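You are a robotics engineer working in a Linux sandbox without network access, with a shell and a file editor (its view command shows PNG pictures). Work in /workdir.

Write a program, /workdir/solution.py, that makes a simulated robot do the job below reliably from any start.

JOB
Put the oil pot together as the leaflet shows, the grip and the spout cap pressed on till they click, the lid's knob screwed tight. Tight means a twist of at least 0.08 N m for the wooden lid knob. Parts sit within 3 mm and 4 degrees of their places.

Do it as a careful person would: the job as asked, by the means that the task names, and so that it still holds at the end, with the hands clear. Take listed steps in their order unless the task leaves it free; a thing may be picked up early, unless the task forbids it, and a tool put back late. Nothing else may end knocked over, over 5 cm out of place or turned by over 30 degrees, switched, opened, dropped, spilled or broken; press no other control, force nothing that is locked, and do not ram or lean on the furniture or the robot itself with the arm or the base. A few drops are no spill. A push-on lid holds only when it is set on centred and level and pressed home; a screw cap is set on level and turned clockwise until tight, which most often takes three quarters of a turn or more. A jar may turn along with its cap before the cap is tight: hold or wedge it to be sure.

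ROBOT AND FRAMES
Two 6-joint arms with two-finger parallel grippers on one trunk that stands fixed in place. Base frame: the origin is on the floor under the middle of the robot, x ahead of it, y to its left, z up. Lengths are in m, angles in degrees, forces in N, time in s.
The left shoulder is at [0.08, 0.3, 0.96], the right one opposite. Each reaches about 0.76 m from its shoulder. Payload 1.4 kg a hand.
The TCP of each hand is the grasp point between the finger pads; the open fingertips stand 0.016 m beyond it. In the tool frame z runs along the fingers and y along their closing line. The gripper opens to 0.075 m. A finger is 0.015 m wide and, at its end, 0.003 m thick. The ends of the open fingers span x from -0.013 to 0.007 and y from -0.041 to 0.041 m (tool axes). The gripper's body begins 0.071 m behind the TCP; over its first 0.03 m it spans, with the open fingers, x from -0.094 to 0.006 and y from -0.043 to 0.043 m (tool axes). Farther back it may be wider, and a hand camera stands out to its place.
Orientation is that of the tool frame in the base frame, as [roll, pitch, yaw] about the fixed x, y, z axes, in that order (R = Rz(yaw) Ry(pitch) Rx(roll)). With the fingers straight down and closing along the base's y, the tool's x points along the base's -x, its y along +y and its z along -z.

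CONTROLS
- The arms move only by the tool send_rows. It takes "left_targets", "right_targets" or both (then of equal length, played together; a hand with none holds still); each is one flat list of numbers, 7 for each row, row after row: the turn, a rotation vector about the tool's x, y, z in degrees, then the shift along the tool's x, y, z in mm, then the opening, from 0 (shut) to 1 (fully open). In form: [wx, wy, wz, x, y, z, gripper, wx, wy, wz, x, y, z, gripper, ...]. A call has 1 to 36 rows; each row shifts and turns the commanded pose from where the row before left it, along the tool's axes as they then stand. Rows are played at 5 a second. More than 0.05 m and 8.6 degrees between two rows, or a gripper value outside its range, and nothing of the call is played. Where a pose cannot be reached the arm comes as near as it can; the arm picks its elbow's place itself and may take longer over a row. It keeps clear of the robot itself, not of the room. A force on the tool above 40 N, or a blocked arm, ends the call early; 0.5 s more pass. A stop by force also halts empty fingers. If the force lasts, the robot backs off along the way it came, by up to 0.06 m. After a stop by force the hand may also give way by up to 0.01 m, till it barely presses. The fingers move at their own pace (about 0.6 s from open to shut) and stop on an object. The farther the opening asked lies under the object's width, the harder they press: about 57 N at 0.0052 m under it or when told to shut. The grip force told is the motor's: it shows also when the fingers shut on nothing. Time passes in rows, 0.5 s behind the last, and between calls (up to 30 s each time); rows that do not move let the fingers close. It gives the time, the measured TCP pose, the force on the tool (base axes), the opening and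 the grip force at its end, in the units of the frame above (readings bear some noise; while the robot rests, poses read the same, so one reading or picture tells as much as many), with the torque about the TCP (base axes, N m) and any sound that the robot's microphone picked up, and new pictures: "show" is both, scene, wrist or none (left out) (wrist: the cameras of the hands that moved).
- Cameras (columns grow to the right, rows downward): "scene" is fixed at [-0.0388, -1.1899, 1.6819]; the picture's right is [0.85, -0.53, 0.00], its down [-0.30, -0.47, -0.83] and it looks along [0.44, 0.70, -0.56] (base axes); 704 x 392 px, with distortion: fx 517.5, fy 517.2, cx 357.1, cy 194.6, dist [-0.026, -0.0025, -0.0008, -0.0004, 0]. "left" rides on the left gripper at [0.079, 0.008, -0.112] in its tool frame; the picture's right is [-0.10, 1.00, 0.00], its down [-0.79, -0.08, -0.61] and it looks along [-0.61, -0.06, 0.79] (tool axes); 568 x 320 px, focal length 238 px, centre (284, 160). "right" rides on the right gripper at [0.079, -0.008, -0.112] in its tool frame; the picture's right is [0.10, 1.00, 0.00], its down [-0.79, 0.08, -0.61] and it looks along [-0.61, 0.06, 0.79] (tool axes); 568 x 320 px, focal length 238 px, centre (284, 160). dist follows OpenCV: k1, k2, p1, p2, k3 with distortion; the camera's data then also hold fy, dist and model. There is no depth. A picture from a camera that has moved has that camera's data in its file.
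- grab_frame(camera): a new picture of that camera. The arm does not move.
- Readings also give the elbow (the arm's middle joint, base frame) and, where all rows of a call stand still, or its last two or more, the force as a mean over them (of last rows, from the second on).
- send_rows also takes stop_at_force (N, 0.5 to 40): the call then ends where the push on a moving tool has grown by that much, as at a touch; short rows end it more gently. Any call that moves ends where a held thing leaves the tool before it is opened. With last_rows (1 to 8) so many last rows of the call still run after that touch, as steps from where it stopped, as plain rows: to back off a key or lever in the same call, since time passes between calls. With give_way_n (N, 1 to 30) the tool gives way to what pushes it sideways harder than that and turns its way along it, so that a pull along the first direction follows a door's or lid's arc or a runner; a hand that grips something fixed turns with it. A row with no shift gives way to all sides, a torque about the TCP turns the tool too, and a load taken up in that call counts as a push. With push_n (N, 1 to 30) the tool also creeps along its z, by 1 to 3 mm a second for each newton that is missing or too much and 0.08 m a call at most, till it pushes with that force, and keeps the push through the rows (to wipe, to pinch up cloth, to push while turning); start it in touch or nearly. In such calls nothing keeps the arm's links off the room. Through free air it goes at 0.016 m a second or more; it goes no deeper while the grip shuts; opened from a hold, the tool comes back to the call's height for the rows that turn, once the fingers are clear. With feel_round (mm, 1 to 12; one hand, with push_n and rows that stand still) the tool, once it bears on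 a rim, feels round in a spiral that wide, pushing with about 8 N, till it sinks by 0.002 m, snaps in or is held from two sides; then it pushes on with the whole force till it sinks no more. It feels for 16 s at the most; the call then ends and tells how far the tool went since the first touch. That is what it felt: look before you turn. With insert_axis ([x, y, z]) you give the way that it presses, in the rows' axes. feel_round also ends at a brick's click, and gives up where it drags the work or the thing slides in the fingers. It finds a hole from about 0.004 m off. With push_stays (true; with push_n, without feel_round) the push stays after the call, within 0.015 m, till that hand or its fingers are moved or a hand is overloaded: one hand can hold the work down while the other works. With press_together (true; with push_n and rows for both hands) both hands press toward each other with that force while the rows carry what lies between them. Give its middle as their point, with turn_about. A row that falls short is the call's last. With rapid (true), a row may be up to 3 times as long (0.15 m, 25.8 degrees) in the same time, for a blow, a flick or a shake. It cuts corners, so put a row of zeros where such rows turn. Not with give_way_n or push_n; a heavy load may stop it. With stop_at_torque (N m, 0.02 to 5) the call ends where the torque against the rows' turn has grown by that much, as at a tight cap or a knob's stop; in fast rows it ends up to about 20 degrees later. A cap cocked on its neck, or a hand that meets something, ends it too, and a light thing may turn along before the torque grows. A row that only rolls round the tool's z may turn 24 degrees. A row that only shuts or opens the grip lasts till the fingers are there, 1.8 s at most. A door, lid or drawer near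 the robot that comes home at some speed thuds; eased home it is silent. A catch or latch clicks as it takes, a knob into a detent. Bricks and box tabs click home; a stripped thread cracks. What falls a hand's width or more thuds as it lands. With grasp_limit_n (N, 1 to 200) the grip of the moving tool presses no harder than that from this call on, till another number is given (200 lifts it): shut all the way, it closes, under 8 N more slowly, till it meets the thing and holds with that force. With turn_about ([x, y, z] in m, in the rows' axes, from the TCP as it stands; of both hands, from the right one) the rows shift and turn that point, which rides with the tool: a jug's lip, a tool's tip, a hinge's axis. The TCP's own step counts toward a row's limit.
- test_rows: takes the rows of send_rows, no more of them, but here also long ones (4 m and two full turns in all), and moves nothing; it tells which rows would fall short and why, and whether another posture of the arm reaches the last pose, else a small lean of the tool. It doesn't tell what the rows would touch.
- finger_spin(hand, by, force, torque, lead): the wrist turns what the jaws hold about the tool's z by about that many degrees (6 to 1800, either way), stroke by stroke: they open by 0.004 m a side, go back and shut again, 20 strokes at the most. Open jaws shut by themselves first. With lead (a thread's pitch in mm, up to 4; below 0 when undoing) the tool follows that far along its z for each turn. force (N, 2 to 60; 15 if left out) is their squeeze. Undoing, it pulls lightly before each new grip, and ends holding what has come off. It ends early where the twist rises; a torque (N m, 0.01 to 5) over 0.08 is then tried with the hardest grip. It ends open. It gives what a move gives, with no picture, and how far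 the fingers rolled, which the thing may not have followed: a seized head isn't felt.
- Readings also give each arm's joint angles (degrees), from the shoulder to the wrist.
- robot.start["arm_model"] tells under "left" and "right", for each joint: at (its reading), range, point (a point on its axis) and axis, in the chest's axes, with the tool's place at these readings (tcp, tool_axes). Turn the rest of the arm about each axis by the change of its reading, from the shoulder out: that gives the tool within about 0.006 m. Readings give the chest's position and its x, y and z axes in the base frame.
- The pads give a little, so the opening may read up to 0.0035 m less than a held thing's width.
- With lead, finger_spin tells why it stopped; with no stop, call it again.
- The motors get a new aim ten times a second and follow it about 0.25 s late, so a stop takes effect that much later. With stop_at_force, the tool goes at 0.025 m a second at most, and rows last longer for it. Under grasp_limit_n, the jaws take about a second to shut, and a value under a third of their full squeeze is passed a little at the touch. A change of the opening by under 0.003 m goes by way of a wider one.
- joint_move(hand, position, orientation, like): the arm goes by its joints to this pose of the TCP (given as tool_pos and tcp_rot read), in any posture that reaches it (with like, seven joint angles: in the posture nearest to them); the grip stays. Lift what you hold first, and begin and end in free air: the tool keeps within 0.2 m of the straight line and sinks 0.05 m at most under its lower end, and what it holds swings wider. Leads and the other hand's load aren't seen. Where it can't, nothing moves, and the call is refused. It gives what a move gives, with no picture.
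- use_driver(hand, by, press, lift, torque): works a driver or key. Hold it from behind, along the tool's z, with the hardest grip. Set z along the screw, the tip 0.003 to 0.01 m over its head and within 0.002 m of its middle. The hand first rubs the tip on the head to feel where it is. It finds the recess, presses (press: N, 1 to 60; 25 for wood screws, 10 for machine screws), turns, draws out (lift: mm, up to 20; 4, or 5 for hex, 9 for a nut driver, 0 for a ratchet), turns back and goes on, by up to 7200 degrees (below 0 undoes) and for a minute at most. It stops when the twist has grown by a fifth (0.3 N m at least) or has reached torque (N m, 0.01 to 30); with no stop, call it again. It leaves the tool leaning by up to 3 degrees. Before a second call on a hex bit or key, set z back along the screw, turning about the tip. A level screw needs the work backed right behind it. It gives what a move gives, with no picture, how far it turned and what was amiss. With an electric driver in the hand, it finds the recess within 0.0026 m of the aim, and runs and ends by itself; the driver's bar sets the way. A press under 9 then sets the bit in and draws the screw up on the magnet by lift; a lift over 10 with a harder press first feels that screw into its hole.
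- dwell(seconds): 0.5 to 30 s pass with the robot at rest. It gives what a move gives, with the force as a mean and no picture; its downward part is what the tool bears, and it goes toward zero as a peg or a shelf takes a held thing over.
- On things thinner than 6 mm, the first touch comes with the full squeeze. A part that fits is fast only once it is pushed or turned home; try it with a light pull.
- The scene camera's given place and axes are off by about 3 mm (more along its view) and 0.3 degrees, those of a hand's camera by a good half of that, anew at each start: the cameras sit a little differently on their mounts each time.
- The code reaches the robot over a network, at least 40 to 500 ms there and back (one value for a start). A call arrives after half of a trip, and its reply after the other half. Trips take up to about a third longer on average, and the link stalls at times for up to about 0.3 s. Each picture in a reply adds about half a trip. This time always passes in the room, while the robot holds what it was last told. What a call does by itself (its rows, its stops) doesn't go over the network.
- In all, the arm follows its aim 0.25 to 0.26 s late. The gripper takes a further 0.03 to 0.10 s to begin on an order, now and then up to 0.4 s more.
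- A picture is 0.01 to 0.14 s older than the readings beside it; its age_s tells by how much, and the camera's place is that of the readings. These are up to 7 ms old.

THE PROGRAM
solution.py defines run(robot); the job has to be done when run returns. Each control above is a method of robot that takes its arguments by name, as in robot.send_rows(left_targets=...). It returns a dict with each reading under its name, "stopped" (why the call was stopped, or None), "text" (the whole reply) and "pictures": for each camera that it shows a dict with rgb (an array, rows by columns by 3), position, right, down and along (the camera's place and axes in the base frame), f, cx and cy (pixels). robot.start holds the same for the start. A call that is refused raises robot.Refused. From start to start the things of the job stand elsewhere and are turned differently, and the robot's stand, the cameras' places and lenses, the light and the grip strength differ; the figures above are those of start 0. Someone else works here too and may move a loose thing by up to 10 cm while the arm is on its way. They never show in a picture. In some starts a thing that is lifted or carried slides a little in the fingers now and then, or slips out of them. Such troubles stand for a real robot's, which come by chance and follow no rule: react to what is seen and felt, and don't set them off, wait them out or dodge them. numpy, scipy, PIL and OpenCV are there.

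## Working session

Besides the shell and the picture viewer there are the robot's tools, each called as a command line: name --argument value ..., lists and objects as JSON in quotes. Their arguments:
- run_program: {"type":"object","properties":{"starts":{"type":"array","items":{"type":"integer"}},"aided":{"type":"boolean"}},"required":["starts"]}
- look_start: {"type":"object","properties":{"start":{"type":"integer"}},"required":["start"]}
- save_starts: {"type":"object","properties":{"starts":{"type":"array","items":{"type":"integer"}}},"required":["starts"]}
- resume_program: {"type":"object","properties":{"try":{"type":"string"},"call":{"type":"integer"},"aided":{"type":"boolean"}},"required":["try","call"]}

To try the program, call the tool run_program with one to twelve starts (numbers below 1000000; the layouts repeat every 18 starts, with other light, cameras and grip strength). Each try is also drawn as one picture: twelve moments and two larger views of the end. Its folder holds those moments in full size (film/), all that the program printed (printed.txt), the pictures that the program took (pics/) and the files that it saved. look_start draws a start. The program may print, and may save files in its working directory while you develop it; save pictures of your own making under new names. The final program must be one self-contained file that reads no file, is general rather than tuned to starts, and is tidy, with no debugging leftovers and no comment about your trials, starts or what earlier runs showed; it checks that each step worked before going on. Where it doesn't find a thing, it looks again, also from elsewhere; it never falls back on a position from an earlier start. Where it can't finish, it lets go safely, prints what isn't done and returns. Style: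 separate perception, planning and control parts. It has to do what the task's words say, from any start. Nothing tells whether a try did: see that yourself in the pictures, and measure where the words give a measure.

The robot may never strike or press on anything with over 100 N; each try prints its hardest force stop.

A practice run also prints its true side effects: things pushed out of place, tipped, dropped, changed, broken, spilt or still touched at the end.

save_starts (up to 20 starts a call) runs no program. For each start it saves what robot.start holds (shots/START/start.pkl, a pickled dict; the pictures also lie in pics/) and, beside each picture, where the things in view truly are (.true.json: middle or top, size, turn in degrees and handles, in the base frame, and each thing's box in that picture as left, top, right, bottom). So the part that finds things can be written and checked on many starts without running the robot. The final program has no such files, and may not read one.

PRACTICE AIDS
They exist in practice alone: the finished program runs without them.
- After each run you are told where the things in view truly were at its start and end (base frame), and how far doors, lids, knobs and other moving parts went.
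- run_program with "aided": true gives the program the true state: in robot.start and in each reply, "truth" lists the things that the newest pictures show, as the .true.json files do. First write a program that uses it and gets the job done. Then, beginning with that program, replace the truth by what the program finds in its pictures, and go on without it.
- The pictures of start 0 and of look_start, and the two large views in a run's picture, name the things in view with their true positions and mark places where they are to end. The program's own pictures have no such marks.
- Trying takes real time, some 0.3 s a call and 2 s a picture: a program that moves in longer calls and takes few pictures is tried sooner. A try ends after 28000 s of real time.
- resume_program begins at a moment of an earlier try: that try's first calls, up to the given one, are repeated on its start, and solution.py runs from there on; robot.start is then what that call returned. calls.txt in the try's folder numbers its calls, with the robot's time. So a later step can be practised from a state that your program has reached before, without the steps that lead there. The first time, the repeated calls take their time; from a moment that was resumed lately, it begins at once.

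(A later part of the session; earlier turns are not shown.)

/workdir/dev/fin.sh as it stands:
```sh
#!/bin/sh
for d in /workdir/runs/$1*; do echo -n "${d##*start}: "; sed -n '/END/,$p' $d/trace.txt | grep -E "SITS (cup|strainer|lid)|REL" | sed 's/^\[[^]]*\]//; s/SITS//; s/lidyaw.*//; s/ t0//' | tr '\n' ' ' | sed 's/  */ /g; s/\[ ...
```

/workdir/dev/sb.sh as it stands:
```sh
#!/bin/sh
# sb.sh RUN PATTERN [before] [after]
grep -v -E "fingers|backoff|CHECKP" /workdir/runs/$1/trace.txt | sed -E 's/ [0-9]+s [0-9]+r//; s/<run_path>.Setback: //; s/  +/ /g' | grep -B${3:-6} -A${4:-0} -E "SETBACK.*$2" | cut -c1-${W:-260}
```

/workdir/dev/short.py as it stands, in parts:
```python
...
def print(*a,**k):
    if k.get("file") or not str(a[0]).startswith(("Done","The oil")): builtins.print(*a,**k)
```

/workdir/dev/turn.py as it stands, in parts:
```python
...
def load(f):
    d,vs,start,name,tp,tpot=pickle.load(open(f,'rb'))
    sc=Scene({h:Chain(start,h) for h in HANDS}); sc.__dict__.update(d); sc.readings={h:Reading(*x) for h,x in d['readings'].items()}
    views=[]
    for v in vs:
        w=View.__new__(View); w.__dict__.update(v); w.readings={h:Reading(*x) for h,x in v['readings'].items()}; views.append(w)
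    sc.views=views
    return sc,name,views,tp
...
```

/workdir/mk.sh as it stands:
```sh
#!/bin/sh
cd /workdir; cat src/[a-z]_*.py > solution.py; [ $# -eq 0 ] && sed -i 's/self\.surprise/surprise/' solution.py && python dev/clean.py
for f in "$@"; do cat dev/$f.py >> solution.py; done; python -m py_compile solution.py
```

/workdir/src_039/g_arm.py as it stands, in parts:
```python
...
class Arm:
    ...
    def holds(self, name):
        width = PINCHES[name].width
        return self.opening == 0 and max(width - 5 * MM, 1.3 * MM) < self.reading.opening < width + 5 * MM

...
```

```bash
cd /workdir && grep -v -E "CHECKP|fingers|settle" runs/043_start250/trace.txt | sed -E 's/ [0-9]+s [0-9]+r//; s/<run_path>.Setback: //; s/  +/ /g' | cut -c1-170 | head -48
```

```text
[123] SEEK cup
[124] travel left [ 483.1 70.2 1025.4] q [29. 35. 50. 67. 92. -1.] err [-1.1 -1.5 5.3 -0.3 -0.3 -0.6]
[125] look 0 left pot-.35/56/.1/.7/-1 cart+.91/43/1.0/.3/1 stra+.90/63/1.0/1.0/2 grip+.76/35/.7/.9/0 knob+1.00/34/1.0/1.0/0 cap+.97/34/1.0/1.0/0
[125] found cup err[-0.4 -1.6 1. ] tilt 25.0/25
[126] travel left [498.4 61.7 989.8] q [29. 27. 73. 43. 91. -1.] err [ 0.9 -0.9 3.3 -0.2 -0.6 -0.2]
[127] look 1 left cup+.74/138/.9/1.0/5 pot+.62/62/1.0/.1/4 cup+.73/215/1.0/.9/0 stra+.74/55/1.0/1.0/1 grip+.95/37/.9/.6/1 cap+1.00/30/1.0/.5/1
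[128] travel left [503.5 47.9 982.9] q [ 32. 30. 70. 44. 102. 14.] err [ 2.4 -1.6 -0.9 0. -0. 0.1]
[129] look 2 left pot+.67/50/.8/.1/0 cup+.77/228/1.0/.9/1 stra+.82/47/1.0/1.0/0 grip+.94/72/1.0/1.0/0 cap+1.00/42/1.0/.9/0
[130] travel left [520.4 71. 982.9] q [ 23. 35. 62. 52. 71. -32.] err [ 2.1 0.6 -1.1 -0.2 0.1 -0. ]
[131] look 3 left pot+.77/48/.7/.1/0 cup+.84/243/1.0/.9/2 stra+.67/40/1.0/1.0/0 knob+.76/25/1.0/1.0/0
[131] inspected cup 3
[131] SITS cup [-16.5 -19.3 23.1 -19.4 16.1 -0.8] TRUE[-5.7 -6.9 19. ] t25
[132] travel left [285.5 382.2 999.1] q [-20. -5. 104. 72. 91. -2.] err [-0.6 -0.7 -0.7 0.2 0. 0.4]
[133] travel right [533.1 -14.4 963.2] q [32. 44. 50. 53. 99. 39.] err [ 1. 1. 0.6 -0.1 0.1 -0.1]
[134] look 4 right pot+.67/29/.7/.1/1 cup+.86/173/1.0/.7/18 stra+1.00/24/1.0/.0/7 grip+.99/88/1.0/1.0/4 cap+.65/13/1.0/.7/4
[136] look 5 right pot+.70/28/.7/.1/1 cup+.85/171/1.0/.7/6 stra+1.00/21/1.0/.0/1 grip+.99/88/1.0/1.0/2 cap+.60/12/1.0/.7/1
[141] sink -1.6 -0.5,-0.5,3.6 L-6 F-3 | -0.4,0.1,2.9 L-4 F-2 | -0.0,0.7,1.6 L-4 F1 | -1.1,0.8,-1.6 L-5 F1
[144] LIFT cup [ 0. 0. 28.8] wanted -104
[146] look 6 right pot+.95/54/.9/.3/3 cup+.74/277/1.0/1.0/10 stra+1.00/21/1.0/.0/1 grip+.99/85/1.0/1.0/1 cap+.66/21/1.0/1.0/3
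[146] took cup right lean 48 err[ 1.5 -1.6 -0.9] tilt 23.2/23
[148] travel right [560.5 -8. 979.3] q [32. 36. 68. 27. 95. 3.] err [ 0. 2.2 0.2 0. 0.1 -0.1]
[149] look 7 right pot+.70/44/1.0/.1/2 cup+.70/263/1.0/1.0/1
[150] travel left [ 463.3 113.1 1009. ] q [ 22. 15. 84. 46. 79. -18.] err [ 1.2 -2.5 -0.4 -0.1 -0.4 -0.6]
[151] look 8 left pot+.95/110/.9/.7/6 cup+.96/160/1.0/1.0/1 stra+.72/42/1.0/1.0/1 grip?.50/7/1.0/.2/-1 knob+.60/21/.9/1.0/0 cap+1.00/33/1.0/1.0/0
[155] look 9 right pot+.77/48/1.0/.1/6 cup+.73/276/1.0/1.0/0
[156] look 10 left pot+.94/101/.8/.7/1 cup+.84/151/1.0/1.0/3 stra+.75/42/1.0/1.0/0 grip?.54/7/1.0/.2/-1 knob+.66/23/.9/1.0/0 cap+.97/31/1.0/1.0/0
[156] lined cup err[-0.3 -1.3 0.2] tilt 0.5/1 pot err[ 0.1 -1.1 0. ] tilt 0.1/0 yaw -0.3 ['right', 'left']
[167] sink 0.7 -1.3,-0.1,43.7 L8 F0 | -0.1,1.7,39.3 L10 F2 | -0.0,0.8,33.2 L10 F2 | -0.5,0.5,26.4 L9 F0 | -0.6,1.6,21.8 L10 F1 | -1.2,0.2,15.6 L10 F2 | -1.0,1.2,9.7 L10 F
[174] look 11 right cup+.93/169/1.0/.3/1
[175] look 12 left pot+.94/29/.9/.4/1 cup+.94/128/1.0/.9/8 stra+.72/42/1.0/1.0/0 grip?.47/7/1.0/.1/-1 knob+.71/25/.9/1.0/0 cap+.97/30/1.0/1.0/0
[175] PUT cup pot [0.54, 0.034, 0.838] -85.0
[175] SITS cup [-1.5 -1.3 0.4 0.2 -0.4 0. ] TRUE[-1.1 -0.3 0. ] t0
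[175] lie knob False 0 False err[-0.3 -1.4 -0.1] tilt 0.0/0
[176] travel left [285.5 382.2 999.1] q [-20. -5. 104. 72. 91. -2.] err [-1. 1.2 -1.4 0.2 0.3 0.5]
[178] travel right [ 375.1 -241.1 862.6] q [ 12. 8. 123. 29. 93. 2.] err [ 1.3 -1. 0. -0.5 -0.1 0. ]
[179] look 13 right pot+.61/33/.7/.5/2 cup+.90/66/1.0/.3/9 cart+.99/171/1.0/.9/4 stra+.73/45/1.0/1.0/2 knob+1.00/71/1.0/1.0/0
[179] lie knob True 1 [72.2 49.1] err[-0.3 -1.4 0. ] tilt 0.0/0
[180] travel right [ 360.4 -320.4 919.4] q [ -4. -20. 141. 17. 91. -2.] err [-0.1 2.1 -1.8 -0.1 -0.1 0.3]
[181] look 14 right pot+.56/40/1.0/.8/11 cup+.93/91/1.0/.3/13 cart+.94/68/1.0/.3/4 stra+.67/45/1.0/1.0/1 grip+.94/46/1.0/1.0/1 knob+1.00/51/1.0/.7/0
[183] look 15 right pot+.65/41/1.0/.8/5 cup+.67/58/1.0/.3/3 cart+.96/192/1.0/1.0/10 stra?.44/24/.9/.8/-1 grip+.89/47/1.0/1.0/4 knob+1.00/86/1.0/1.0/1
[190] sink -0.6 0.6,-0.1,10.0 L4 F3 | 1.3,0.5,5.7 L5 F-1 | 0.4,0.1,2.5 L4 F0 | 0.3,0.2,1.0 L5 F2 | 0.5,0.0,0.9 L6 F1 | 0.7,-0.3,-0.6 L5 F2
[196] LIFT cartridge [62.3 0. 69.4] wanted 62
[198] look 16 right pot+.55/32/1.0/.4/4 cup+.64/46/1.0/.1/8 cart+.97/138/1.0/1.0/14 stra+.67/49/1.0/1.0/2 grip+.95/57/1.0/1.0/2
[198] took cartridge right lean 41 err[-1.4 -0.7 0.8] tilt 1.1/2
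[199] travel right [532.8 36.1 972.5] q [37. 42. 53. 41. 93. 2.] err [ 1.2 3.3 -6.3 0.1 0.2 0.2]
[200] look 17 right cup+.97/75/1.0/.4/3 cart+.93/145/1.0/1.0/2 cap+.83/19/1.0/.6/0 lid+.72/47/1.0/.5/4
[201] travel left [ 381.3 125.2 1038.4] q [ 29. -10. 109. 35. 91. -1.] err [ 0.4 -2.7 2.1 -0.1 -0.6 -0.2]
[202] look 18 left pot+.60/31/.9/.5/1 cup+.87/88/1.0/.7/3 cart+.94/59/1.0/.8/0 grip+.89/32/1.0/.9/0 knob+1.00/39/.9/1.0/0 cap+.81/21/1.0/1.0/0
```

```bash
cd /workdir && python - <<'EOF'
import pickle,glob
log=pickle.load(open('runs/042_start250/spy.pkl','rb'))[0]
for r in log:
    if 116<=r['n']<=125:
        t=[x for x in (r.get('truth') or []) if x['name']=='filter cup']
        print(r['n'],r.get('left_gripper_width'),r.get('left_gripper_force'),r.get('left_tool_pos'),list((r.get('pictures') or {})),t and (t[0]['centre'],t[0]['tilt']),[l for l in r['text'].split('\n') if 'heard' in l],r['stopped'])
EOF
grep -h -B3 "took cup" runs/03[238]_*/trace.txt runs/042*/trace.txt | grep "fingers.* 0.0 ->" | awk '{print $(NF-1)"/"$NF}' | tr '\n' ' '; echo; grep -h "fingers.* 0.0 -> 0" runs/038_*/trace.txt | awk '{print $(NF-1)"/"$NF}' | tr '\n' ' '
```

```text
116 0.0183 0.1 [0.401, 0.2177, 0.8709] [] ([0.397, 0.166, 0.827], 0) [] None
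117 0.0032 34.2 [0.4007, 0.2175, 0.8707] [] ([0.393, 0.167, 0.827], 1) [] None
118 0.0032 34.4 [0.3958, 0.2189, 0.8835] [] ([0.387, 0.169, 0.84], 1) [] None
119 0.0016 31.2 [0.4297, 0.2199, 0.9256] [] ([0.423, 0.175, 0.864], 8) [] None
120 0.0016 31.3 [0.4298, 0.2199, 0.9256] ['left'] ([0.423, 0.175, 0.864], 8) [] None
121 0.0013 31.4 [0.5309, 0.0937, 0.994] [] ([0.534, 0.046, 0.936], 3) [] None
122 0.0013 31.1 [0.5309, 0.0937, 0.9941] ['left'] ([0.534, 0.046, 0.936], 3) [] None
123 0.0013 31.5 [0.5257, 0.0967, 0.9853] [] ([0.527, 0.05, 0.926], 4) [] None
124 0.075 0.0 [0.5258, 0.0474, 0.9691] [] ([0.533, 0.047, 0.891], 26) [] None
125 0.075 0.1 [0.5258, 0.0473, 0.9691] ['left'] ([0.533, 0.047, 0.891], 26) [] None
3.1/36.0 2.6/53.4 3.0/33.5 3.8/31.9 3.2/34.6 3.0/48.6 2.4/33.3 3.4/36.3 2.9/53.0 3.2/33.5 3.0/33.1 3.3/36.1 2.7/53.0 3.4/35.6 3.2/35.4 3.2/52.8 3.5/32.7 2.7/33.6 2.7/49.7 2.7/52.8 2.9/33.1 3.1/52.2 2.8/47.4 
0.0/0.0 0.1/44.2 0.0/6.7 0.0/17.9 0.0/27.3 0.0/0.0 0.0/11.2 0.0/10.6 0.0/6.1 0.1/42.2 0.1/0.6 0.0/10.1 0.1/4.9 0.0/1.5 0.0/16.2 0.0/33.8 0.2/2.7 0.1/0.1 0.0/0.1 0.1/8.5 0.0/4.7 0.0/8.2 0.0/12.6 0.6/0.0 
```

```bash
cd /workdir && python - <<'EOF'
import pickle,glob,collections
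for f in sorted(glob.glob('runs/0*/spy.pkl')):
    try: log=pickle.load(open(f,'rb'))[0]
    except Exception as e: continue
    out=[];prev=None
    for r in log:
        if not isinstance(r,dict): continue
        a=r.get('args') or {}
        for h in('left','right'):
            t=a.get(h+'_targets')
            if t and t[-1]==0 and r[h+'_gripper_width']<0.0023:
                v=(round(r[h+'_gripper_width']*1000,1),round(r[h+'_gripper_force']))
                if prev is None or r['n']-prev[0]>3 or abs(v[0]-prev[1][0])>0.15: out.append(f"{r['n']}:{v[0]}/{v[1]}"+('S' if r['stopped'] else ''))
                prev=(r['n'],v)
    if out: print(f[5:-8],' '.join(out)[:200])
EOF
```

```text
009_start4 125:2.1/32 202:0.0/3S
017_start11 244:0.0/30S 592:0.0/0
018_start10 162:0.1/41S
022_start100 291:0.0/39S
025_start209 132:0.2/45S 162:0.0/44S 560:0.0/17
025_start210 284:0.0/41S
027_start125 240:0.1/0S
027_start142 251:0.3/42S
028_start148 119:1.9/33
030_start167 68:0.0/3
030_start170 67:0.3/39
032_start238 272:0.1/0S
032_start241 243:0.1/38S
033_start11 135:1.5/33 144:1.6/32 278:0.1/9S
033_start142 128:2.1/33
033_start209 283:0.0/29S
038_start1 129:0.0/0 147:0.1/44 204:0.0/7 227:0.0/18 351:0.0/27 367:0.0/0 382:0.0/11 397:0.0/11
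038_start12 118:0.0/6
038_start14 127:0.1/42
038_start2 139:0.1/1 158:0.0/10 177:0.1/5 198:0.0/2
038_start5 122:0.0/16 139:0.0/34 194:0.2/3
038_start7 122:0.1/0
038_start8 122:0.0/0 151:0.1/8 209:0.0/5
038_start9 119:0.0/8 138:0.0/13 218:0.6/0
042_start250 119:1.6/31 121:1.3/31 191:0.0/6
```

```bash
cd /workdir && sed -i 's/max(width - 5 \* MM, 1.3 \* MM)/max(width - 5 * MM, 0.8 * MM)/' src/g_arm.py && grep -n "0.8 \* MM) <" src/g_arm.py && ./mk.sh spy && cp -r src src_044
```

```text
167:        return self.opening == 0 and max(width - 5 * MM, 0.8 * MM) < self.reading.opening < width + 5 * MM
```

run_program --starts '[250,253,8,209,238,241,11,10]' --aided true

```text
start 250: the program ran to its end; ended at 1214 s after 560 calls; force stops 0; side effects: none; picture: runs/044_start250/film.png
truly, at the start (base frame, m): oil pot middle [0.541, 0.034, 0.838], turned -85.0 degrees; filter cup middle [0.397, 0.166, 0.827], turned -4.0 degrees; charcoal cartridge middle [0.368, -0.319, 0.809], turned 173.0 degrees; mesh strainer middle [0.498, -0.217, 0.8], turned -90.0 degrees; oil pot lid middle [0.427, 0.322, 0.805], turned -90.0 degrees; wooden lid knob middle [0.374, -0.24, 0.801], turned 79.0 degrees; wooden grip middle [0.522, 0.326, 0.821], turned 48.0 degrees; spout cap middle [0.374, -0.031, 0.797], turned 176.0 degrees; chilli middle [0.645, -0.3, 0.813], turned -96.0 degrees; chilli middle [0.685, -0.3, 0.812], turned -82.0 degrees; green prep board middle [0.47, -0.013, 0.784], turned -90.0 degrees; garlic bulb middle [0.75, -0.25, 0.828], turned -90.0 degrees; wooden board middle [0.75, -0.295, 0.791], turned 0.0 degrees; oil pot leaflet middle [0.715, -0.005, 0.9], turned -90.0 degrees; dry goods cupboard door middle [0.369, -0.246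, 0.448], turned to 0.0 degrees (shut 0.0, open 108.0); ginger root middle [0.84, -0.295, 0.816], turned -70.0 degrees
truly, at the end (base frame, m): oil pot middle [0.542, 0.033, 0.838], turned -85.0 degrees; filter cup middle [0.542, 0.04, 0.871], turned 6.0 degrees; mesh strainer middle [0.528, 0.038, 0.9], turned -85.0 degrees; oil pot lid middle [0.54, 0.04, 0.924], turned -137.0 degrees; wooden lid knob middle [0.54, 0.04, 0.945], turned 91.0 degrees; wooden grip middle [0.549, -0.057, 0.843], turned 48.0 degrees; spout cap middle [0.535, 0.124, 0.879], turned -158.0 degrees; chilli middle [0.645, -0.3, 0.813], turned -96.0 degrees; right knob of the stove middle [0.625, 0.6, 0.832], turned to 0.0 degrees (shut 0.0, open 160.0)
truly, parts that move: dry goods cupboard door turns from 0 (shut) to 108 (open) degrees: 0 at the start, 0 to 0 on the way, 0 at the end; right knob of the stove turns from 0 (shut) to 160 (open) degrees: 0 at the start, 0 to 0 on the way, 0 at the end; top drawer slides from 0 (shut) to 475 (open) mm: 0 at the start, 0 to 0 on the way, 0 at the end; second drawer slides from 0 (shut) to 475 (open) mm: 0 at the start, 0 to 0 on the way, 0 at the end
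Done: find the parts.
Done: put the grip on.
Done: put the cap on.
Done: put the cup on.
Setback: stopped in row 10 (right hand): the held thing left the tool; the commanded pose is now the measured one.
Setback: neither hand can get at the cartridge.
Setback: stopped in row 10 (left hand): the held thing left the tool; the commanded pose is now the measured one.
Done: put the cartridge on.
Done: put the strainer on.
Done: put the lid on.
Done: put the knob on.
Done: screw the knob tight.
Done: set the strainer and the lid straight.
The oil pot is put together.

start 253: the program ran to its end; ended at 962 s after 514 calls; force stops 0; side effects: none; picture: runs/044_start253/film.png
truly, at the start (base frame, m): oil pot middle [0.496, 0.007, 0.838], turned -91.0 degrees; filter cup middle [0.508, 0.208, 0.827], turned -91.0 degrees; charcoal cartridge middle [0.411, -0.347, 0.809], turned -106.0 degrees; mesh strainer middle [0.49, -0.191, 0.8], turned -91.0 degrees; oil pot lid middle [0.408, 0.4, 0.805], turned -101.0 degrees; wooden lid knob middle [0.378, -0.249, 0.801], turned 36.0 degrees; wooden grip middle [0.362, 0.077, 0.821], turned 93.0 degrees; spout cap middle [0.393, 0.019, 0.797], turned -51.0 degrees; chilli middle [0.645, -0.3, 0.813], turned -96.0 degrees; chilli middle [0.685, -0.3, 0.812], turned -82.0 degrees; green prep board middle [0.466, 0.014, 0.784], turned -91.0 degrees; garlic bulb middle [0.75, -0.25, 0.828], turned -90.0 degrees; wooden board middle [0.75, -0.295, 0.791], turned 0.0 degrees; oil pot leaflet middle [0.715, -0.005, 0.9], turned -90.0 degrees; dry goods cupboard door middle [0.369, -0.246, 0.448], turned to 0.0 degrees (shut 0.0, open 108.0); ginger root middle [0.84, -0.295, 0.816], turned -70.0 degrees
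truly, at the end (base frame, m): oil pot middle [0.496, 0.006, 0.838], turned -91.0 degrees; filter cup middle [0.497, 0.013, 0.871], turned -120.0 degrees; mesh strainer middle [0.483, 0.013, 0.9], turned -91.0 degrees; oil pot lid middle [0.496, 0.011, 0.924], turned -159.0 degrees; wooden lid knob middle [0.496, 0.011, 0.945], turned 46.0 degrees; wooden grip middle [0.494, -0.084, 0.843], turned 61.0 degrees; spout cap middle [0.497, 0.097, 0.879], turned -75.0 degrees; chilli middle [0.645, -0.3, 0.813], turned -96.0 degrees; right knob of the stove middle [0.625, 0.6, 0.832], turned to 0.0 degrees (shut 0.0, open 160.0); chilli middle [0.685, -0.3, 0.812], turned -82.0 degrees
truly, parts that move: dry goods cupboard door turns from 0 (shut) to 108 (open) degrees: 0 at the start, 0 to 0 on the way, 0 at the end; right knob of the stove turns from 0 (shut) to 160 (open) degrees: 0 at the start, 0 to 0 on the way, 0 at the end; top drawer slides from 0 (shut) to 475 (open) mm: 0 at the start, 0 to 0 on the way, 0 at the end; second drawer slides from 0 (shut) to 475 (open) mm: 0 at the start, 0 to 0 on the way, 0 at the end; third drawer slides from 0 (shut) to 475 (open) mm: 0 at the start, 0 to 0 on the way, 0 at the end
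Done: find the parts.
Done: put the grip on.
Done: put the cap on.
Setback: stopped in row 6 (left hand): the held thing left the tool; the commanded pose is now the measured one.
Done: put the cup on.
Done: put the cartridge on.
Done: put the strainer on.
Done: put the lid on.
Done: put the knob on.
Done: screw the knob tight.
Done: set the strainer and the lid straight.
The oil pot is put together.

start 8: the program ran to its end; ended at 1002 s after 502 calls; force stops 0; side effects: none; picture: runs/044_start8/film.png
truly, at the start (base frame, m): oil pot middle [0.502, -0.143, 0.838], turned -90.0 degrees; filter cup middle [0.511, 0.059, 0.827], turned -90.0 degrees; charcoal cartridge middle [0.384, -0.343, 0.809], turned -79.0 degrees; mesh strainer middle [0.499, -0.341, 0.8], turned -90.0 degrees; oil pot lid middle [0.415, 0.258, 0.805], turned -108.0 degrees; wooden lid knob middle [0.53, -0.446, 0.801], turned 42.0 degrees; wooden grip middle [0.376, -0.084, 0.821], turned 169.0 degrees; spout cap middle [0.423, -0.424, 0.797], turned 98.0 degrees; green prep board middle [0.472, -0.136, 0.784], turned -90.0 degrees; right knob of the stove middle [0.625, 0.45, 0.832], turned to 0.0 degrees (shut 0.0, open 160.0)
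truly, at the end (base frame, m): oil pot middle [0.503, -0.143, 0.838], turned -90.0 degrees; filter cup middle [0.504, -0.135, 0.871], turned -112.0 degrees; mesh strainer middle [0.489, -0.136, 0.9], turned -90.0 degrees; oil pot lid middle [0.503, -0.137, 0.924], turned -176.0 degrees; wooden lid knob middle [0.503, -0.137, 0.945], turned 51.0 degrees; wooden grip middle [0.503, -0.233, 0.843], turned 151.0 degrees; spout cap middle [0.503, -0.052, 0.879], turned 139.0 degrees; right knob of the stove middle [0.625, 0.45, 0.832], turned to 0.0 degrees (shut 0.0, open 160.0); green prep board middle [0.472, -0.136, 0.784], turned -90.0 degrees; chilli middle [0.645, -0.45, 0.813], turned -96.0 degrees; chilli middle [0.685, -0.45, 0.812], turned -82.0 degrees
truly, parts that move: right knob of the stove turns from 0 (shut) to 160 (open) degrees: 0 at the start, 0 to 0 on the way, 0 at the end; top drawer slides from 0 (shut) to 475 (open) mm: 0 at the start, 0 to 0 on the way, 0 at the end; second drawer slides from 0 (shut) to 475 (open) mm: 0 at the start, 0 to 0 on the way, 0 at the end; dry goods cupboard door turns from 0 (shut) to 108 (open) degrees: 0 at the start, 0 to 0 on the way, 0 at the end; right pan cupboard door turns from 0 (shut) to 108 (open) degrees: 0 at the start, 0 to 0 on the way, 0 at the end
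Done: find the parts.
Done: put the grip on.
Done: put the cap on.
Done: put the cup on.
Done: put the cartridge on.
Done: put the strainer on.
Done: put the lid on.
Done: put the knob on.
Done: screw the knob tight.
Done: set the strainer and the lid straight.
The oil pot is put together.

start 209: the program ran to its end; ended at 987 s after 559 calls; force stops 0; side effects: none; picture: runs/044_start209/film.png
truly, at the start (base frame, m): oil pot middle [0.55, -0.007, 0.838], turned -90.0 degrees; filter cup middle [0.559, 0.195, 0.827], turned -90.0 degrees; charcoal cartridge middle [0.429, -0.212, 0.809], turned 175.0 degrees; mesh strainer middle [0.549, -0.205, 0.8], turned -90.0 degrees; oil pot lid middle [0.465, 0.392, 0.805], turned -68.0 degrees; wooden lid knob middle [0.568, -0.422, 0.795], turned 153.0 degrees; wooden grip middle [0.436, 0.057, 0.821], turned 72.0 degrees; spout cap middle [0.396, -0.002, 0.789], turned -60.0 degrees; chilli middle [0.695, -0.3, 0.813], turned -96.0 degrees; green prep board middle [0.52, 0.0, 0.784], turned -90.0 degrees; chilli middle [0.735, -0.3, 0.812], turned -82.0 degrees; wooden board middle [0.8, -0.295, 0.791], turned 0.0 degrees; dry goods cupboard door middle [0.419, -0.246, 0.448], turned to 0.0 degrees (shut 0.0, open 108.0)
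truly, at the end (base frame, m): oil pot middle [0.551, -0.007, 0.838], turned -90.0 degrees; filter cup middle [0.551, 0.001, 0.871], turned -115.0 degrees; mesh strainer middle [0.537, 0.0, 0.9], turned -88.0 degrees; oil pot lid middle [0.551, 0.0, 0.924], turned -113.0 degrees; wooden lid knob middle [0.551, 0.0, 0.945], turned -102.0 degrees; wooden grip middle [0.551, -0.097, 0.843], turned 42.0 degrees; spout cap middle [0.55, 0.084, 0.879], turned -36.0 degrees
truly, parts that move: dry goods cupboard door turns from 0 (shut) to 108 (open) degrees: 0 at the start, 0 to 0 on the way, 0 at the end; right knob of the stove turns from 0 (shut) to 160 (open) degrees: 0 at the start, 0 to 0 on the way, 0 at the end; top drawer slides from 0 (shut) to 475 (open) mm: 0 at the start, 0 to 0 on the way, 0 at the end; second drawer slides from 0 (shut) to 475 (open) mm: 0 at the start, 0 to 0 on the way, 0 at the end; third drawer slides from 0 (shut) to 475 (open) mm: 0 at the start, 0 to 0 on the way, 0 at the end; right pan cupboard door turns from 0 (shut) to 108 (open) degrees: 0 at the start, 0 to 0 on the way, 0 at the end
Done: find the parts.
Done: put the grip on.
Done: put the cap on.
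Done: put the cup on.
Done: put the cartridge on.
Setback: stopped in row 9 (right hand): the held thing left the tool; the commanded pose is now the measured one.
Done: put the strainer on.
Done: put the lid on.
Done: put the knob on.
Done: screw the knob tight.
Done: set the strainer and the lid straight.
The oil pot is put together.

start 238: the program ran to its end; ended at 978 s after 529 calls; force stops 0; side effects: none; picture: runs/044_start238/film.png
truly, at the start (base frame, m): oil pot middle [0.462, -0.133, 0.838], turned 178.0 degrees; filter cup middle [0.504, 0.034, 0.827], turned -70.0 degrees; charcoal cartridge middle [0.505, -0.393, 0.809], turned -114.0 degrees; mesh strainer middle [0.497, -0.269, 0.8], turned -90.0 degrees; oil pot lid middle [0.453, 0.342, 0.805], turned -108.0 degrees; wooden lid knob middle [0.47, -0.458, 0.801], turned 145.0 degrees; wooden grip middle [0.368, 0.081, 0.821], turned 137.0 degrees; spout cap middle [0.396, 0.009, 0.797], turned -163.0 degrees; white bowl with a dark rim middle [0.68, 0.2, 0.81], turned -90.0 degrees; top drawer middle [0.571, 0.131, 0.672], slid to 0.0 (shut 0.0, open 0.475); right knob of the stove middle [0.625, 0.55, 0.832], turned to 0.0 degrees (shut 0.0, open 160.0); green prep board middle [0.47, -0.064, 0.784], turned -90.0 degrees; second drawer middle [0.571, 0.131, 0.553], slid to 0.0 (shut 0.0, open 0.475); saucepan middle [0.752, 0.426, 0.967], turned -125.0 degrees; right pan support middle [0.8, 0.494, 0.898], turned -90.0 degrees
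truly, at the end (base frame, m): oil pot middle [0.465, -0.133, 0.838], turned 178.0 degrees; filter cup middle [0.471, -0.132, 0.871], turned -75.0 degrees; mesh strainer middle [0.471, -0.12, 0.9], turned 180.0 degrees; oil pot lid middle [0.471, -0.135, 0.924], turned 112.0 degrees; wooden lid knob middle [0.471, -0.135, 0.945], turned 149.0 degrees; wooden grip middle [0.375, -0.13, 0.843], turned 117.0 degrees; spout cap middle [0.556, -0.136, 0.879], turned 177.0 degrees; chilli middle [0.645, -0.35, 0.813], turned -96.0 degrees; right knob of the stove middle [0.625, 0.55, 0.832], turned to 0.0 degrees (shut 0.0, open 160.0); green prep board middle [0.471, -0.064, 0.784], turned -90.0 degrees; chilli middle [0.685, -0.35, 0.812], turned -82.0 degrees
truly, parts that move: top drawer slides from 0 (shut) to 475 (open) mm: 0 at the start, 0 to 0 on the way, 0 at the end; right knob of the stove turns from 0 (shut) to 160 (open) degrees: 0 at the start, 0 to 0 on the way, 0 at the end; second drawer slides from 0 (shut) to 475 (open) mm: 0 at the start, 0 to 0 on the way, 0 at the end; dry goods cupboard door turns from 0 (shut) to 108 (open) degrees: 0 at the start, 0 to 0 on the way, 0 at the end; third drawer slides from 0 (shut) to 475 (open) mm: 0 at the start, 0 to 0 on the way, 0 at the end
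Done: find the parts.
Done: put the grip on.
Done: put the cap on.
Done: put the cup on.
Done: put the cartridge on.
Done: put the strainer on.
Done: put the lid on.
Done: put the knob on.
Done: screw the knob tight.
Done: set the strainer and the lid straight.
The oil pot is put together.

start 241: the program ran to its end; ended at 985 s after 508 calls; force stops 0; side effects: none; picture: runs/044_start241/film.png
truly, at the start (base frame, m): oil pot middle [0.5, 0.043, 0.838], turned -90.0 degrees; filter cup middle [0.53, 0.228, 0.827], turned 173.0 degrees; charcoal cartridge middle [0.501, -0.259, 0.809], turned 77.0 degrees; mesh strainer middle [0.497, -0.155, 0.8], turned -90.0 degrees; oil pot lid middle [0.42, 0.457, 0.805], turned 26.0 degrees; wooden lid knob middle [0.423, -0.316, 0.801], turned 170.0 degrees; wooden grip middle [0.396, -0.119, 0.821], turned -178.0 degrees; spout cap middle [0.384, -0.215, 0.797], turned 43.0 degrees; chilli middle [0.645, -0.25, 0.813], turned -96.0 degrees; chilli middle [0.685, -0.25, 0.812], turned -82.0 degrees; green prep board middle [0.47, 0.05, 0.784], turned -90.0 degrees; wooden board middle [0.75, -0.245, 0.791], turned 0.0 degrees; garlic bulb middle [0.75, -0.2, 0.828], turned -90.0 degrees; dry goods cupboard door middle [0.369, -0.196, 0.448], turned to 0.0 degrees (shut 0.0, open 108.0); ginger root middle [0.84, -0.245, 0.816], turned -70.0 degrees
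truly, at the end (base frame, m): oil pot middle [0.5, 0.043, 0.838], turned -91.0 degrees; filter cup middle [0.502, 0.05, 0.871], turned 147.0 degrees; mesh strainer middle [0.488, 0.048, 0.9], turned -91.0 degrees; oil pot lid middle [0.5, 0.049, 0.924], turned -101.0 degrees; wooden lid knob middle [0.5, 0.049, 0.945], turned 175.0 degrees; wooden grip middle [0.499, -0.047, 0.843], turned 170.0 degrees; spout cap middle [0.502, 0.134, 0.879], turned 80.0 degrees; chilli middle [0.645, -0.25, 0.813], turned -96.0 degrees; green prep board middle [0.47, 0.05, 0.784], turned -90.0 degrees; white bowl with a dark rim middle [0.68, 0.3, 0.81], turned -90.0 degrees
truly, parts that move: dry goods cupboard door turns from 0 (shut) to 108 (open) degrees: 0 at the start, 0 to 0 on the way, 0 at the end; right knob of the stove turns from 0 (shut) to 160 (open) degrees: 0 at the start, 0 to 0 on the way, 0 at the end; top drawer slides from 0 (shut) to 475 (open) mm: 0 at the start, 0 to 0 on the way, 0 at the end; second drawer slides from 0 (shut) to 475 (open) mm: 0 at the start, 0 to 0 on the way, 0 at the end
Done: find the parts.
Done: put the grip on.
Done: put the cap on.
Done: put the cup on.
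Setback: stopped in row 10 (right hand): the held thing left the tool; the commanded pose is now the measured one.
Done: put the cartridge on.
Done: put the strainer on.
Done: put the lid on.
Done: put the knob on.
Done: screw the knob tight.
Done: set the strainer and the lid straight.
The oil pot is put together.

start 11: the program ran to its end; ended at 1017 s after 561 calls; force stops 0; side effects: none; picture: runs/044_start11/film.png
truly, at the start (base frame, m): oil pot middle [0.55, -0.007, 0.838], turned -90.0 degrees; filter cup middle [0.559, 0.195, 0.827], turned -90.0 degrees; charcoal cartridge middle [0.429, -0.212, 0.809], turned 175.0 degrees; mesh strainer middle [0.549, -0.205, 0.8], turned -90.0 degrees; oil pot lid middle [0.465, 0.392, 0.805], turned -68.0 degrees; wooden lid knob middle [0.568, -0.422, 0.795], turned 153.0 degrees; wooden grip middle [0.436, 0.057, 0.821], turned 72.0 degrees; spout cap middle [0.396, -0.002, 0.789], turned -60.0 degrees; chilli middle [0.695, -0.3, 0.813], turned -96.0 degrees; green prep board middle [0.52, 0.0, 0.784], turned -90.0 degrees; chilli middle [0.735, -0.3, 0.812], turned -82.0 degrees; garlic bulb middle [0.8, -0.25, 0.828], turned -90.0 degrees; wooden board middle [0.8, -0.295, 0.791], turned 0.0 degrees; dry goods cupboard door middle [0.419, -0.246, 0.448], turned to 0.0 degrees (shut 0.0, open 108.0)
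truly, at the end (base frame, m): oil pot middle [0.551, -0.006, 0.838], turned -90.0 degrees; filter cup middle [0.552, 0.001, 0.871], turned -113.0 degrees; mesh strainer middle [0.537, 0.001, 0.9], turned -89.0 degrees; oil pot lid middle [0.551, 0.002, 0.924], turned -116.0 degrees; wooden lid knob middle [0.551, 0.002, 0.945], turned -104.0 degrees; wooden grip middle [0.551, -0.096, 0.843], turned 44.0 degrees; spout cap middle [0.551, 0.085, 0.879], turned -35.0 degrees
truly, parts that move: dry goods cupboard door turns from 0 (shut) to 108 (open) degrees: 0 at the start, 0 to 0 on the way, 0 at the end; right knob of the stove turns from 0 (shut) to 160 (open) degrees: 0 at the start, 0 to 0 on the way, 0 at the end; top drawer slides from 0 (shut) to 475 (open) mm: 0 at the start, 0 to 0 on the way, 0 at the end; second drawer slides from 0 (shut) to 475 (open) mm: 0 at the start, 0 to 0 on the way, 0 at the end; right pan cupboard door turns from 0 (shut) to 108 (open) degrees: 0 at the start, 0 to 0 on the way, 0 at the end
Done: find the parts.
Done: put the grip on.
Done: put the cap on.
Done: put the cup on.
Done: put the cartridge on.
Done: put the strainer on.
Done: put the lid on.
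Done: put the knob on.
Done: screw the knob tight.
Done: set the strainer and the lid straight.
The oil pot is put together.

start 10: the program ran to its end; ended at 927 s after 513 calls; force stops 0; side effects: op strainer is still touched; picture: runs/044_start10/film.png
truly, at the start (base frame, m): oil pot middle [0.578, -0.061, 0.838], turned 100.0 degrees; filter cup middle [0.541, 0.193, 0.827], turned -174.0 degrees; charcoal cartridge middle [0.437, -0.463, 0.806], turned 19.0 degrees; mesh strainer middle [0.562, -0.397, 0.8], turned 16.0 degrees; oil pot lid middle [0.52, 0.361, 0.804], turned 75.0 degrees; wooden lid knob middle [0.421, -0.215, 0.801], turned 102.0 degrees; wooden grip middle [0.543, -0.241, 0.821], turned -11.0 degrees; spout cap middle [0.391, -0.065, 0.791], turned 90.0 degrees
truly, at the end (base frame, m): oil pot middle [0.58, -0.061, 0.838], turned 100.0 degrees; filter cup middle [0.583, -0.068, 0.871], turned 148.0 degrees; charcoal cartridge middle [0.583, -0.068, 0.857], turned 139.0 degrees; mesh strainer middle [0.599, -0.067, 0.931], turned 100.0 degrees; oil pot lid middle [0.52, 0.361, 0.804], turned 75.0 degrees; wooden lid knob middle [0.421, -0.215, 0.801], turned 102.0 degrees; wooden grip middle [0.564, 0.028, 0.843], turned -13.0 degrees; spout cap middle [0.597, -0.15, 0.879], turned 31.0 degrees; oil pot leaflet middle [0.765, -0.055, 0.9], turned -90.0 degrees; green prep board middle [0.52, -0.05, 0.784], turned -90.0 degrees; white bowl with a dark rim middle [0.73, 0.2, 0.81], turned -90.0 degrees; garlic bulb middle [0.8, -0.3, 0.828], turned -90.0 degrees; chilli middle [0.695, -0.35, 0.813], turned -96.0 degrees; top drawer middle [0.621, 0.131, 0.672], slid to 0.0 (shut 0.0, open 0.475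); chilli middle [0.735, -0.35, 0.812], turned -82.0 degrees; wooden board middle [0.8, -0.345, 0.791], turned 0.0 degrees
truly, parts that move: right knob of the stove turns from 0 (shut) to 160 (open) degrees: 0 at the start, 0 to 0 on the way, 0 at the end; top drawer slides from 0 (shut) to 475 (open) mm: 0 at the start, 0 to 0 on the way, 0 at the end; dry goods cupboard door turns from 0 (shut) to 108 (open) degrees: 0 at the start, 0 to 0 on the way, 0 at the end; second drawer slides from 0 (shut) to 475 (open) mm: 0 at the start, 0 to 0 on the way, 0 at the end; third drawer slides from 0 (shut) to 475 (open) mm: 0 at the start, 0 to 0 on the way, 0 at the end
Done: find the parts.
Done: put the grip on.
Setback: the cap does not go on.
Done: put the cap on.
Setback: the cup does not go in.
Setback: the cup does not go in.
Done: put the cup on.
Done: put the cartridge on.
Setback: the strainer does not go in.
Setback: the strainer does not go in.
Setback: the strainer does not go in.
Setback: the strainer cannot be put down as it is held.
Setback: the strainer cannot be put down as it is held.
Setback: the strainer cannot be put down as it is held.
Setback: the strainer cannot be put down as it is held.
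Setback: the strainer cannot be put down as it is held.
Setback: the strainer cannot be put down as it is held.
Setback: the strainer cannot be put down as it is held.
Setback: the strainer cannot be put down as it is held.
Setback: the strainer cannot be put down as it is held.
Setback: the strainer cannot be put down as it is held.
Setback: the strainer cannot be put down as it is held.
Setback: the strainer cannot be put down as it is held.
Setback: the strainer cannot be put down as it is held.
Setback: the strainer cannot be put down as it is held.
Setback: the strainer cannot be put down as it is held.
Setback: the strainer cannot be put down as it is held.
Setback: the strainer cannot be put down as it is held.
Setback: the strainer cannot be put down as it is held.
Setback: the strainer cannot be put down as it is held.
Setback: the strainer cannot be put down as it is held.
Setback: the strainer cannot be put down as it is held.
Setback: the strainer cannot be put down as it is held.
Setback: the strainer cannot be put down as it is held.
Setback: the strainer cannot be put down as it is held.
Setback: the strainer cannot be put down as it is held.
Setback: the strainer cannot be put down as it is held.
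Not done: put the strainer on; put the lid on; put the knob on; screw the knob tight; set the strainer and the lid straight; take the hands clear.
```

```bash
cd /workdir && grep -E "LOST" runs/044_*/trace.txt | sed -E 's/ [0-9]+s [0-9]+r//; s/runs.044_//; s/.trace.txt//; s/  +/ /g' | cut -c1-110; dev/fin.sh 044 | sed -E 's/ \[[^]]*\] TRUE/ /g'
```

```text
start209:[223] LOST strainer [ 555.6 -209.7 855.6] by right
start241:[165] LOST cartridge [ 501.1 -261.9 867.8] by right
start250:[160] LOST cartridge [ 515.3 -218.5 925.2] by right
start250:[211] LOST cartridge [ 422.9 -128.5 878. ] by left
start253:[116] LOST cup [505.9 210.7 848.9] by left
10:  cup [-0.4 -1.7 0. ] strainer [-2.2 -4.2 31.1] t1 y0 lid [433. -14.2 -119.8] t9 REL 0 
11:  cup [0. 1. 0.] strainer [-0.2 -0.5 0.1] y1 lid [-1. 0. 0.2] REL -1080 
209:  cup [-1. 0. 0.] strainer [-0.5 -0.5 0.1] y2 lid [0. 0. 0.2] REL -1079 
238:  cup [1. -1.2 -0. ] strainer [1. 0.3 0.1] y2 lid [0.9 1.8 0.2] REL -1079 
241:  cup [-0. 1.9 0. ] strainer [2.2 1.4 0.1] y0 lid [1. -0.1 0.2] REL -1079 
250:  cup [0. 0.6 0. ] strainer [0.8 -0. 0.1] y0 lid [-0.1 -1.4 0.2] REL -1081 
253:  cup [-0. 0.9 0. ] strainer [0.2 0.4 0.1] y0 lid [2. -0.1 0.2] REL -1080 
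8:  cup [-1. 1. 0.] strainer [0. -0.5 0.1] y0 lid [1. 0. 0.2] REL -1081 
```

```bash
cd /workdir && W=420 dev/sb.sh 044_start10 "not go" 4 0 | grep -E "sink|SETBACK|lined"; grep -E "took (cap|cup|strainer)" -A1 runs/044_start10/trace.txt | sed -E 's/ [0-9]+s [0-9]+r//; s/  +/ /g' | cut -c1-140; echo; grep -E "took (cap|cup|strainer)" -A1 runs/033_start10/trace.txt | sed -E 's/ [0-9]+s [0-9]+r//; s/  +/ /g' | cut -c1-140; grep -A1 "lined strainer" runs/033_start10/trace.txt | sed -E 's/ [0-9]+s [0-9]+r//; s/  +/ /g' | cut -c1-400
```

```text
[113] lined cap err[0.4 1.9 0.3] tilt 0.3/0 pot err[0.6 1.5 0.1] tilt 0.1/0 yaw -0.3 ['right', 'left']
[116] sink 12.1 1.6,0.3,16.4 L5 F3 | 1.3,-0.2,12.0 L7 F3 | 2.8,0.5,12.1 L13 F4
[119] SETBACK the cap does not go on
[177] lined cup err[-0.1 1.6 0.6] tilt 0.2/0 pot err[-0.1 1.7 0.1] tilt 0.1/0 yaw -0.4 ['left', 'right']
[190] sink 12.1 1.3,0.4,29.3 L-15 F1 | 1.1,1.3,23.5 L-15 F-2 | 2.0,1.0,20.3 L-12 F0 | 2.4,0.1,18.7 L-8 F1 | 1.5,0.4,18.4 L-2 F4 | 0.8,-0.3,17.5 L3 F1 | 0.9,-1.6,15.9 L7 F-1 | 2.3,-2.3,13.5 L11 F4 | 3.0,-2.9,12.1 L16 F5
[193] SETBACK the cup does not go in
[208] lined cup err[-0.3 1. 0.2] tilt 0.2/0 pot err[0.2 2. 0.1] tilt 0.1/0 yaw 0.2 ['left', 'right']
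[220] sink 16.8 1.0,1.9,32.5 L-19 F3 | 1.3,1.1,30.4 L-15 F-0 | -0.4,1.3,22.6 L-17 F-2 | 0.2,0.8,21.3 L-12 F-2 | 1.3,-0.3,20.7 L-7 F2 | 1.8,-0.5,19.0 L-2 F2 | 1.3,-2.4,17.5 L2 F1 | 1.7,-1.6,17.4 L8 F0 | 2.0,-2.4,16.8 L14 F4
[223] SETBACK the cup does not go in
[366] lined strainer err[-1.5 2.4 -1.5] tilt 0.5/1 yaw -0.7 pot err[-0.7 1.1 0. ] tilt 0.1/0 yaw 0.1 ['right', 'left']
[375] sink 4.4 0.0,-1.3,20.2 L-0 F-3 | 0.6,-1.0,12.5 L-2 F1 | 0.4,-0.5,8.5 L-0 F0 | 0.5,-0.5,6.3 L2 F0 | 0.7,0.9,4.7 L3 F-0 | 1.7,0.6,4.9 L6 F2 | 1.2,0.9,4.1 L7 F-2 | 1.5,1.3,4.2 L11 F2 | 1.6,1.8,4.4 L14 F2
[377] SETBACK the strainer does not go in
[436] lined strainer err[-6.4 2.2 0.5] tilt 0.1/1 yaw -2.3 pot err[-1.4 -0.3 0.1] tilt 0.1/0 yaw -1.6 ['right', 'left']
[443] sink 7.4 -0.8,0.5,22.0 L0 F1 | 0.1,-0.2,15.2 L-1 F-2 | 1.0,0.3,8.6 L-1 F2 | 0.9,0.5,8.3 L3 F2 | 0.7,1.6,7.3 L6 F-1 | 1.0,1.3,7.7 L10 F1 | 1.6,1.3,7.4 L14 F3
[445] SETBACK the strainer does not go in
[503] lined strainer err[-7.3 3.7 1.6] tilt 0.1/1 yaw -1.9 pot err[0.6 0.3 0.1] tilt 0.1/0 yaw -2.9 ['right', 'left']
[509] sink 9.2 0.8,-0.4,23.4 L0 F2 | -0.0,-0.6,16.2 L-1 F-2 | 1.0,0.0,14.4 L3 F2 | 0.6,-0.2,10.2 L5 F2 | 1.1,0.5,10.6 L10 F4 | 2.2,0.8,9.2 L14 F4
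[511] SETBACK the strainer does not go in
[77] took cap left lean 55 err[0.2 1.1 0.1] tilt 91.0/90
[78] travel left [445.3 -99.2 854.9] q [ 44. 41. 86. 10. 80. -12.] err [ 3.8 -0.4 6. -0.9 -0.4 -0.3]
--
[102] took cap right lean 60 err[-0.7 0.4 -0.4] tilt 90.0/90
[103] travel right [ 585.4 -152.1 922.1] q [ 15. 27. 104. -10. 88. -2.] err [ 0.7 -0.4 -3.1 0.1 0.1 -0.3]
--
[163] took cup left lean 49 err[ 1. 1. -0.5] tilt 1.9/2
[164] travel left [533.3 -92.7 981.4] q [ 37. 50. 43. 41. 76. -13.] err [ 5.9 -5.5 7.2 -1. -1.6 -0.4]
--
[322] took strainer right lean 50 err[-0.8 -0. -0.5] tilt 1.2/1 yaw -0.2
[323] travel right [ 594. -329.5 866.3] q [ -4. 34. 100. -3. 86. -4.] err [ 1.7 -0. 6.4 0. -1.1 0.5]
--
[353] took strainer right lean 50 err[3.4 1.1 0.2] tilt 2.0/2 yaw -0.4
[354] travel right [636.7 -56.1 950.8] q [25. 51. 48. 32. 99. 8.] err [-0.1 -0.9 -3.9 -0.1 -0. -0.2]
--
[417] took strainer right lean 50 err[ 3.3 -0.7 -0.8] tilt 2.0/2 yaw 1.2
[418] travel right [637.7 -59.9 950.6] q [ 25. 51. 50. 31. 100. 9.] err [ 2. -0.6 -0.3 -0.1 -0. -0.1]
--
[485] took strainer right lean 50 err[ 0.7 0.8 -0.2] tilt 2.3/3 yaw 0.2
[486] travel right [639.2 -61.7 951.6] q [ 25. 51. 49. 32. 102. 10.] err [ 1.7 0. -0.5 -0.1 -0.3 0.2]

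[79] took cap left lean 55 err[-0.9 1.9 0.3] tilt 89.5/88
[80] travel left [445. -98.4 853.4] q [ 44. 40. 87. 9. 79. -13.] err [-0.9 0.2 -4.2 0.2 0.4 -0.2]
--
[105] took cap right lean 60 err[ 0.1 1.4 -0.5] tilt 90.3/88
[106] travel right [ 587.4 -150.4 921.2] q [ 15. 27. 103. -9. 88. -1.] err [ 1. -3.3 -2.9 -0. 0.4 -0.5]
--
[147] took cup left lean 50 err[ 1. 2.4 -0.6] tilt 2.6/3
[148] travel left [534.6 -91. 982.6] q [ 37. 50. 44. 40. 76. -13.] err [ 3.8 -5. 6.6 -1.1 -1.4 -0.5]
--
[238] took strainer right lean 45 err[-0.2 1.9 -0.3] tilt 1.0/1 yaw 0.2
[239] travel right [638.2 -53.6 951.5] q [24. 60. 31. 46. 98. 8.] err [-0.7 2.7 5.2 0.2 -0.1 0.3]
[246] lined strainer err[-0.1 2.3 0.8] tilt 0.1/1 yaw 0.0 pot err[0.4 1.5 0. ] tilt 0.1/0 yaw 0.1 ['right', 'left']
[252] sink 0.4 -0.4,-0.3,18.6 L-9 F0 | 0.0,0.2,11.8 L-10 F0 | -0.3,-0.8,6.3 L-10 F2 | 0.1,0.7,7.1 L-6 F-1 | -0.4,1.3,3.3 L-6 F-0 | -0.4,0.8,0.4 L-7 F0
```

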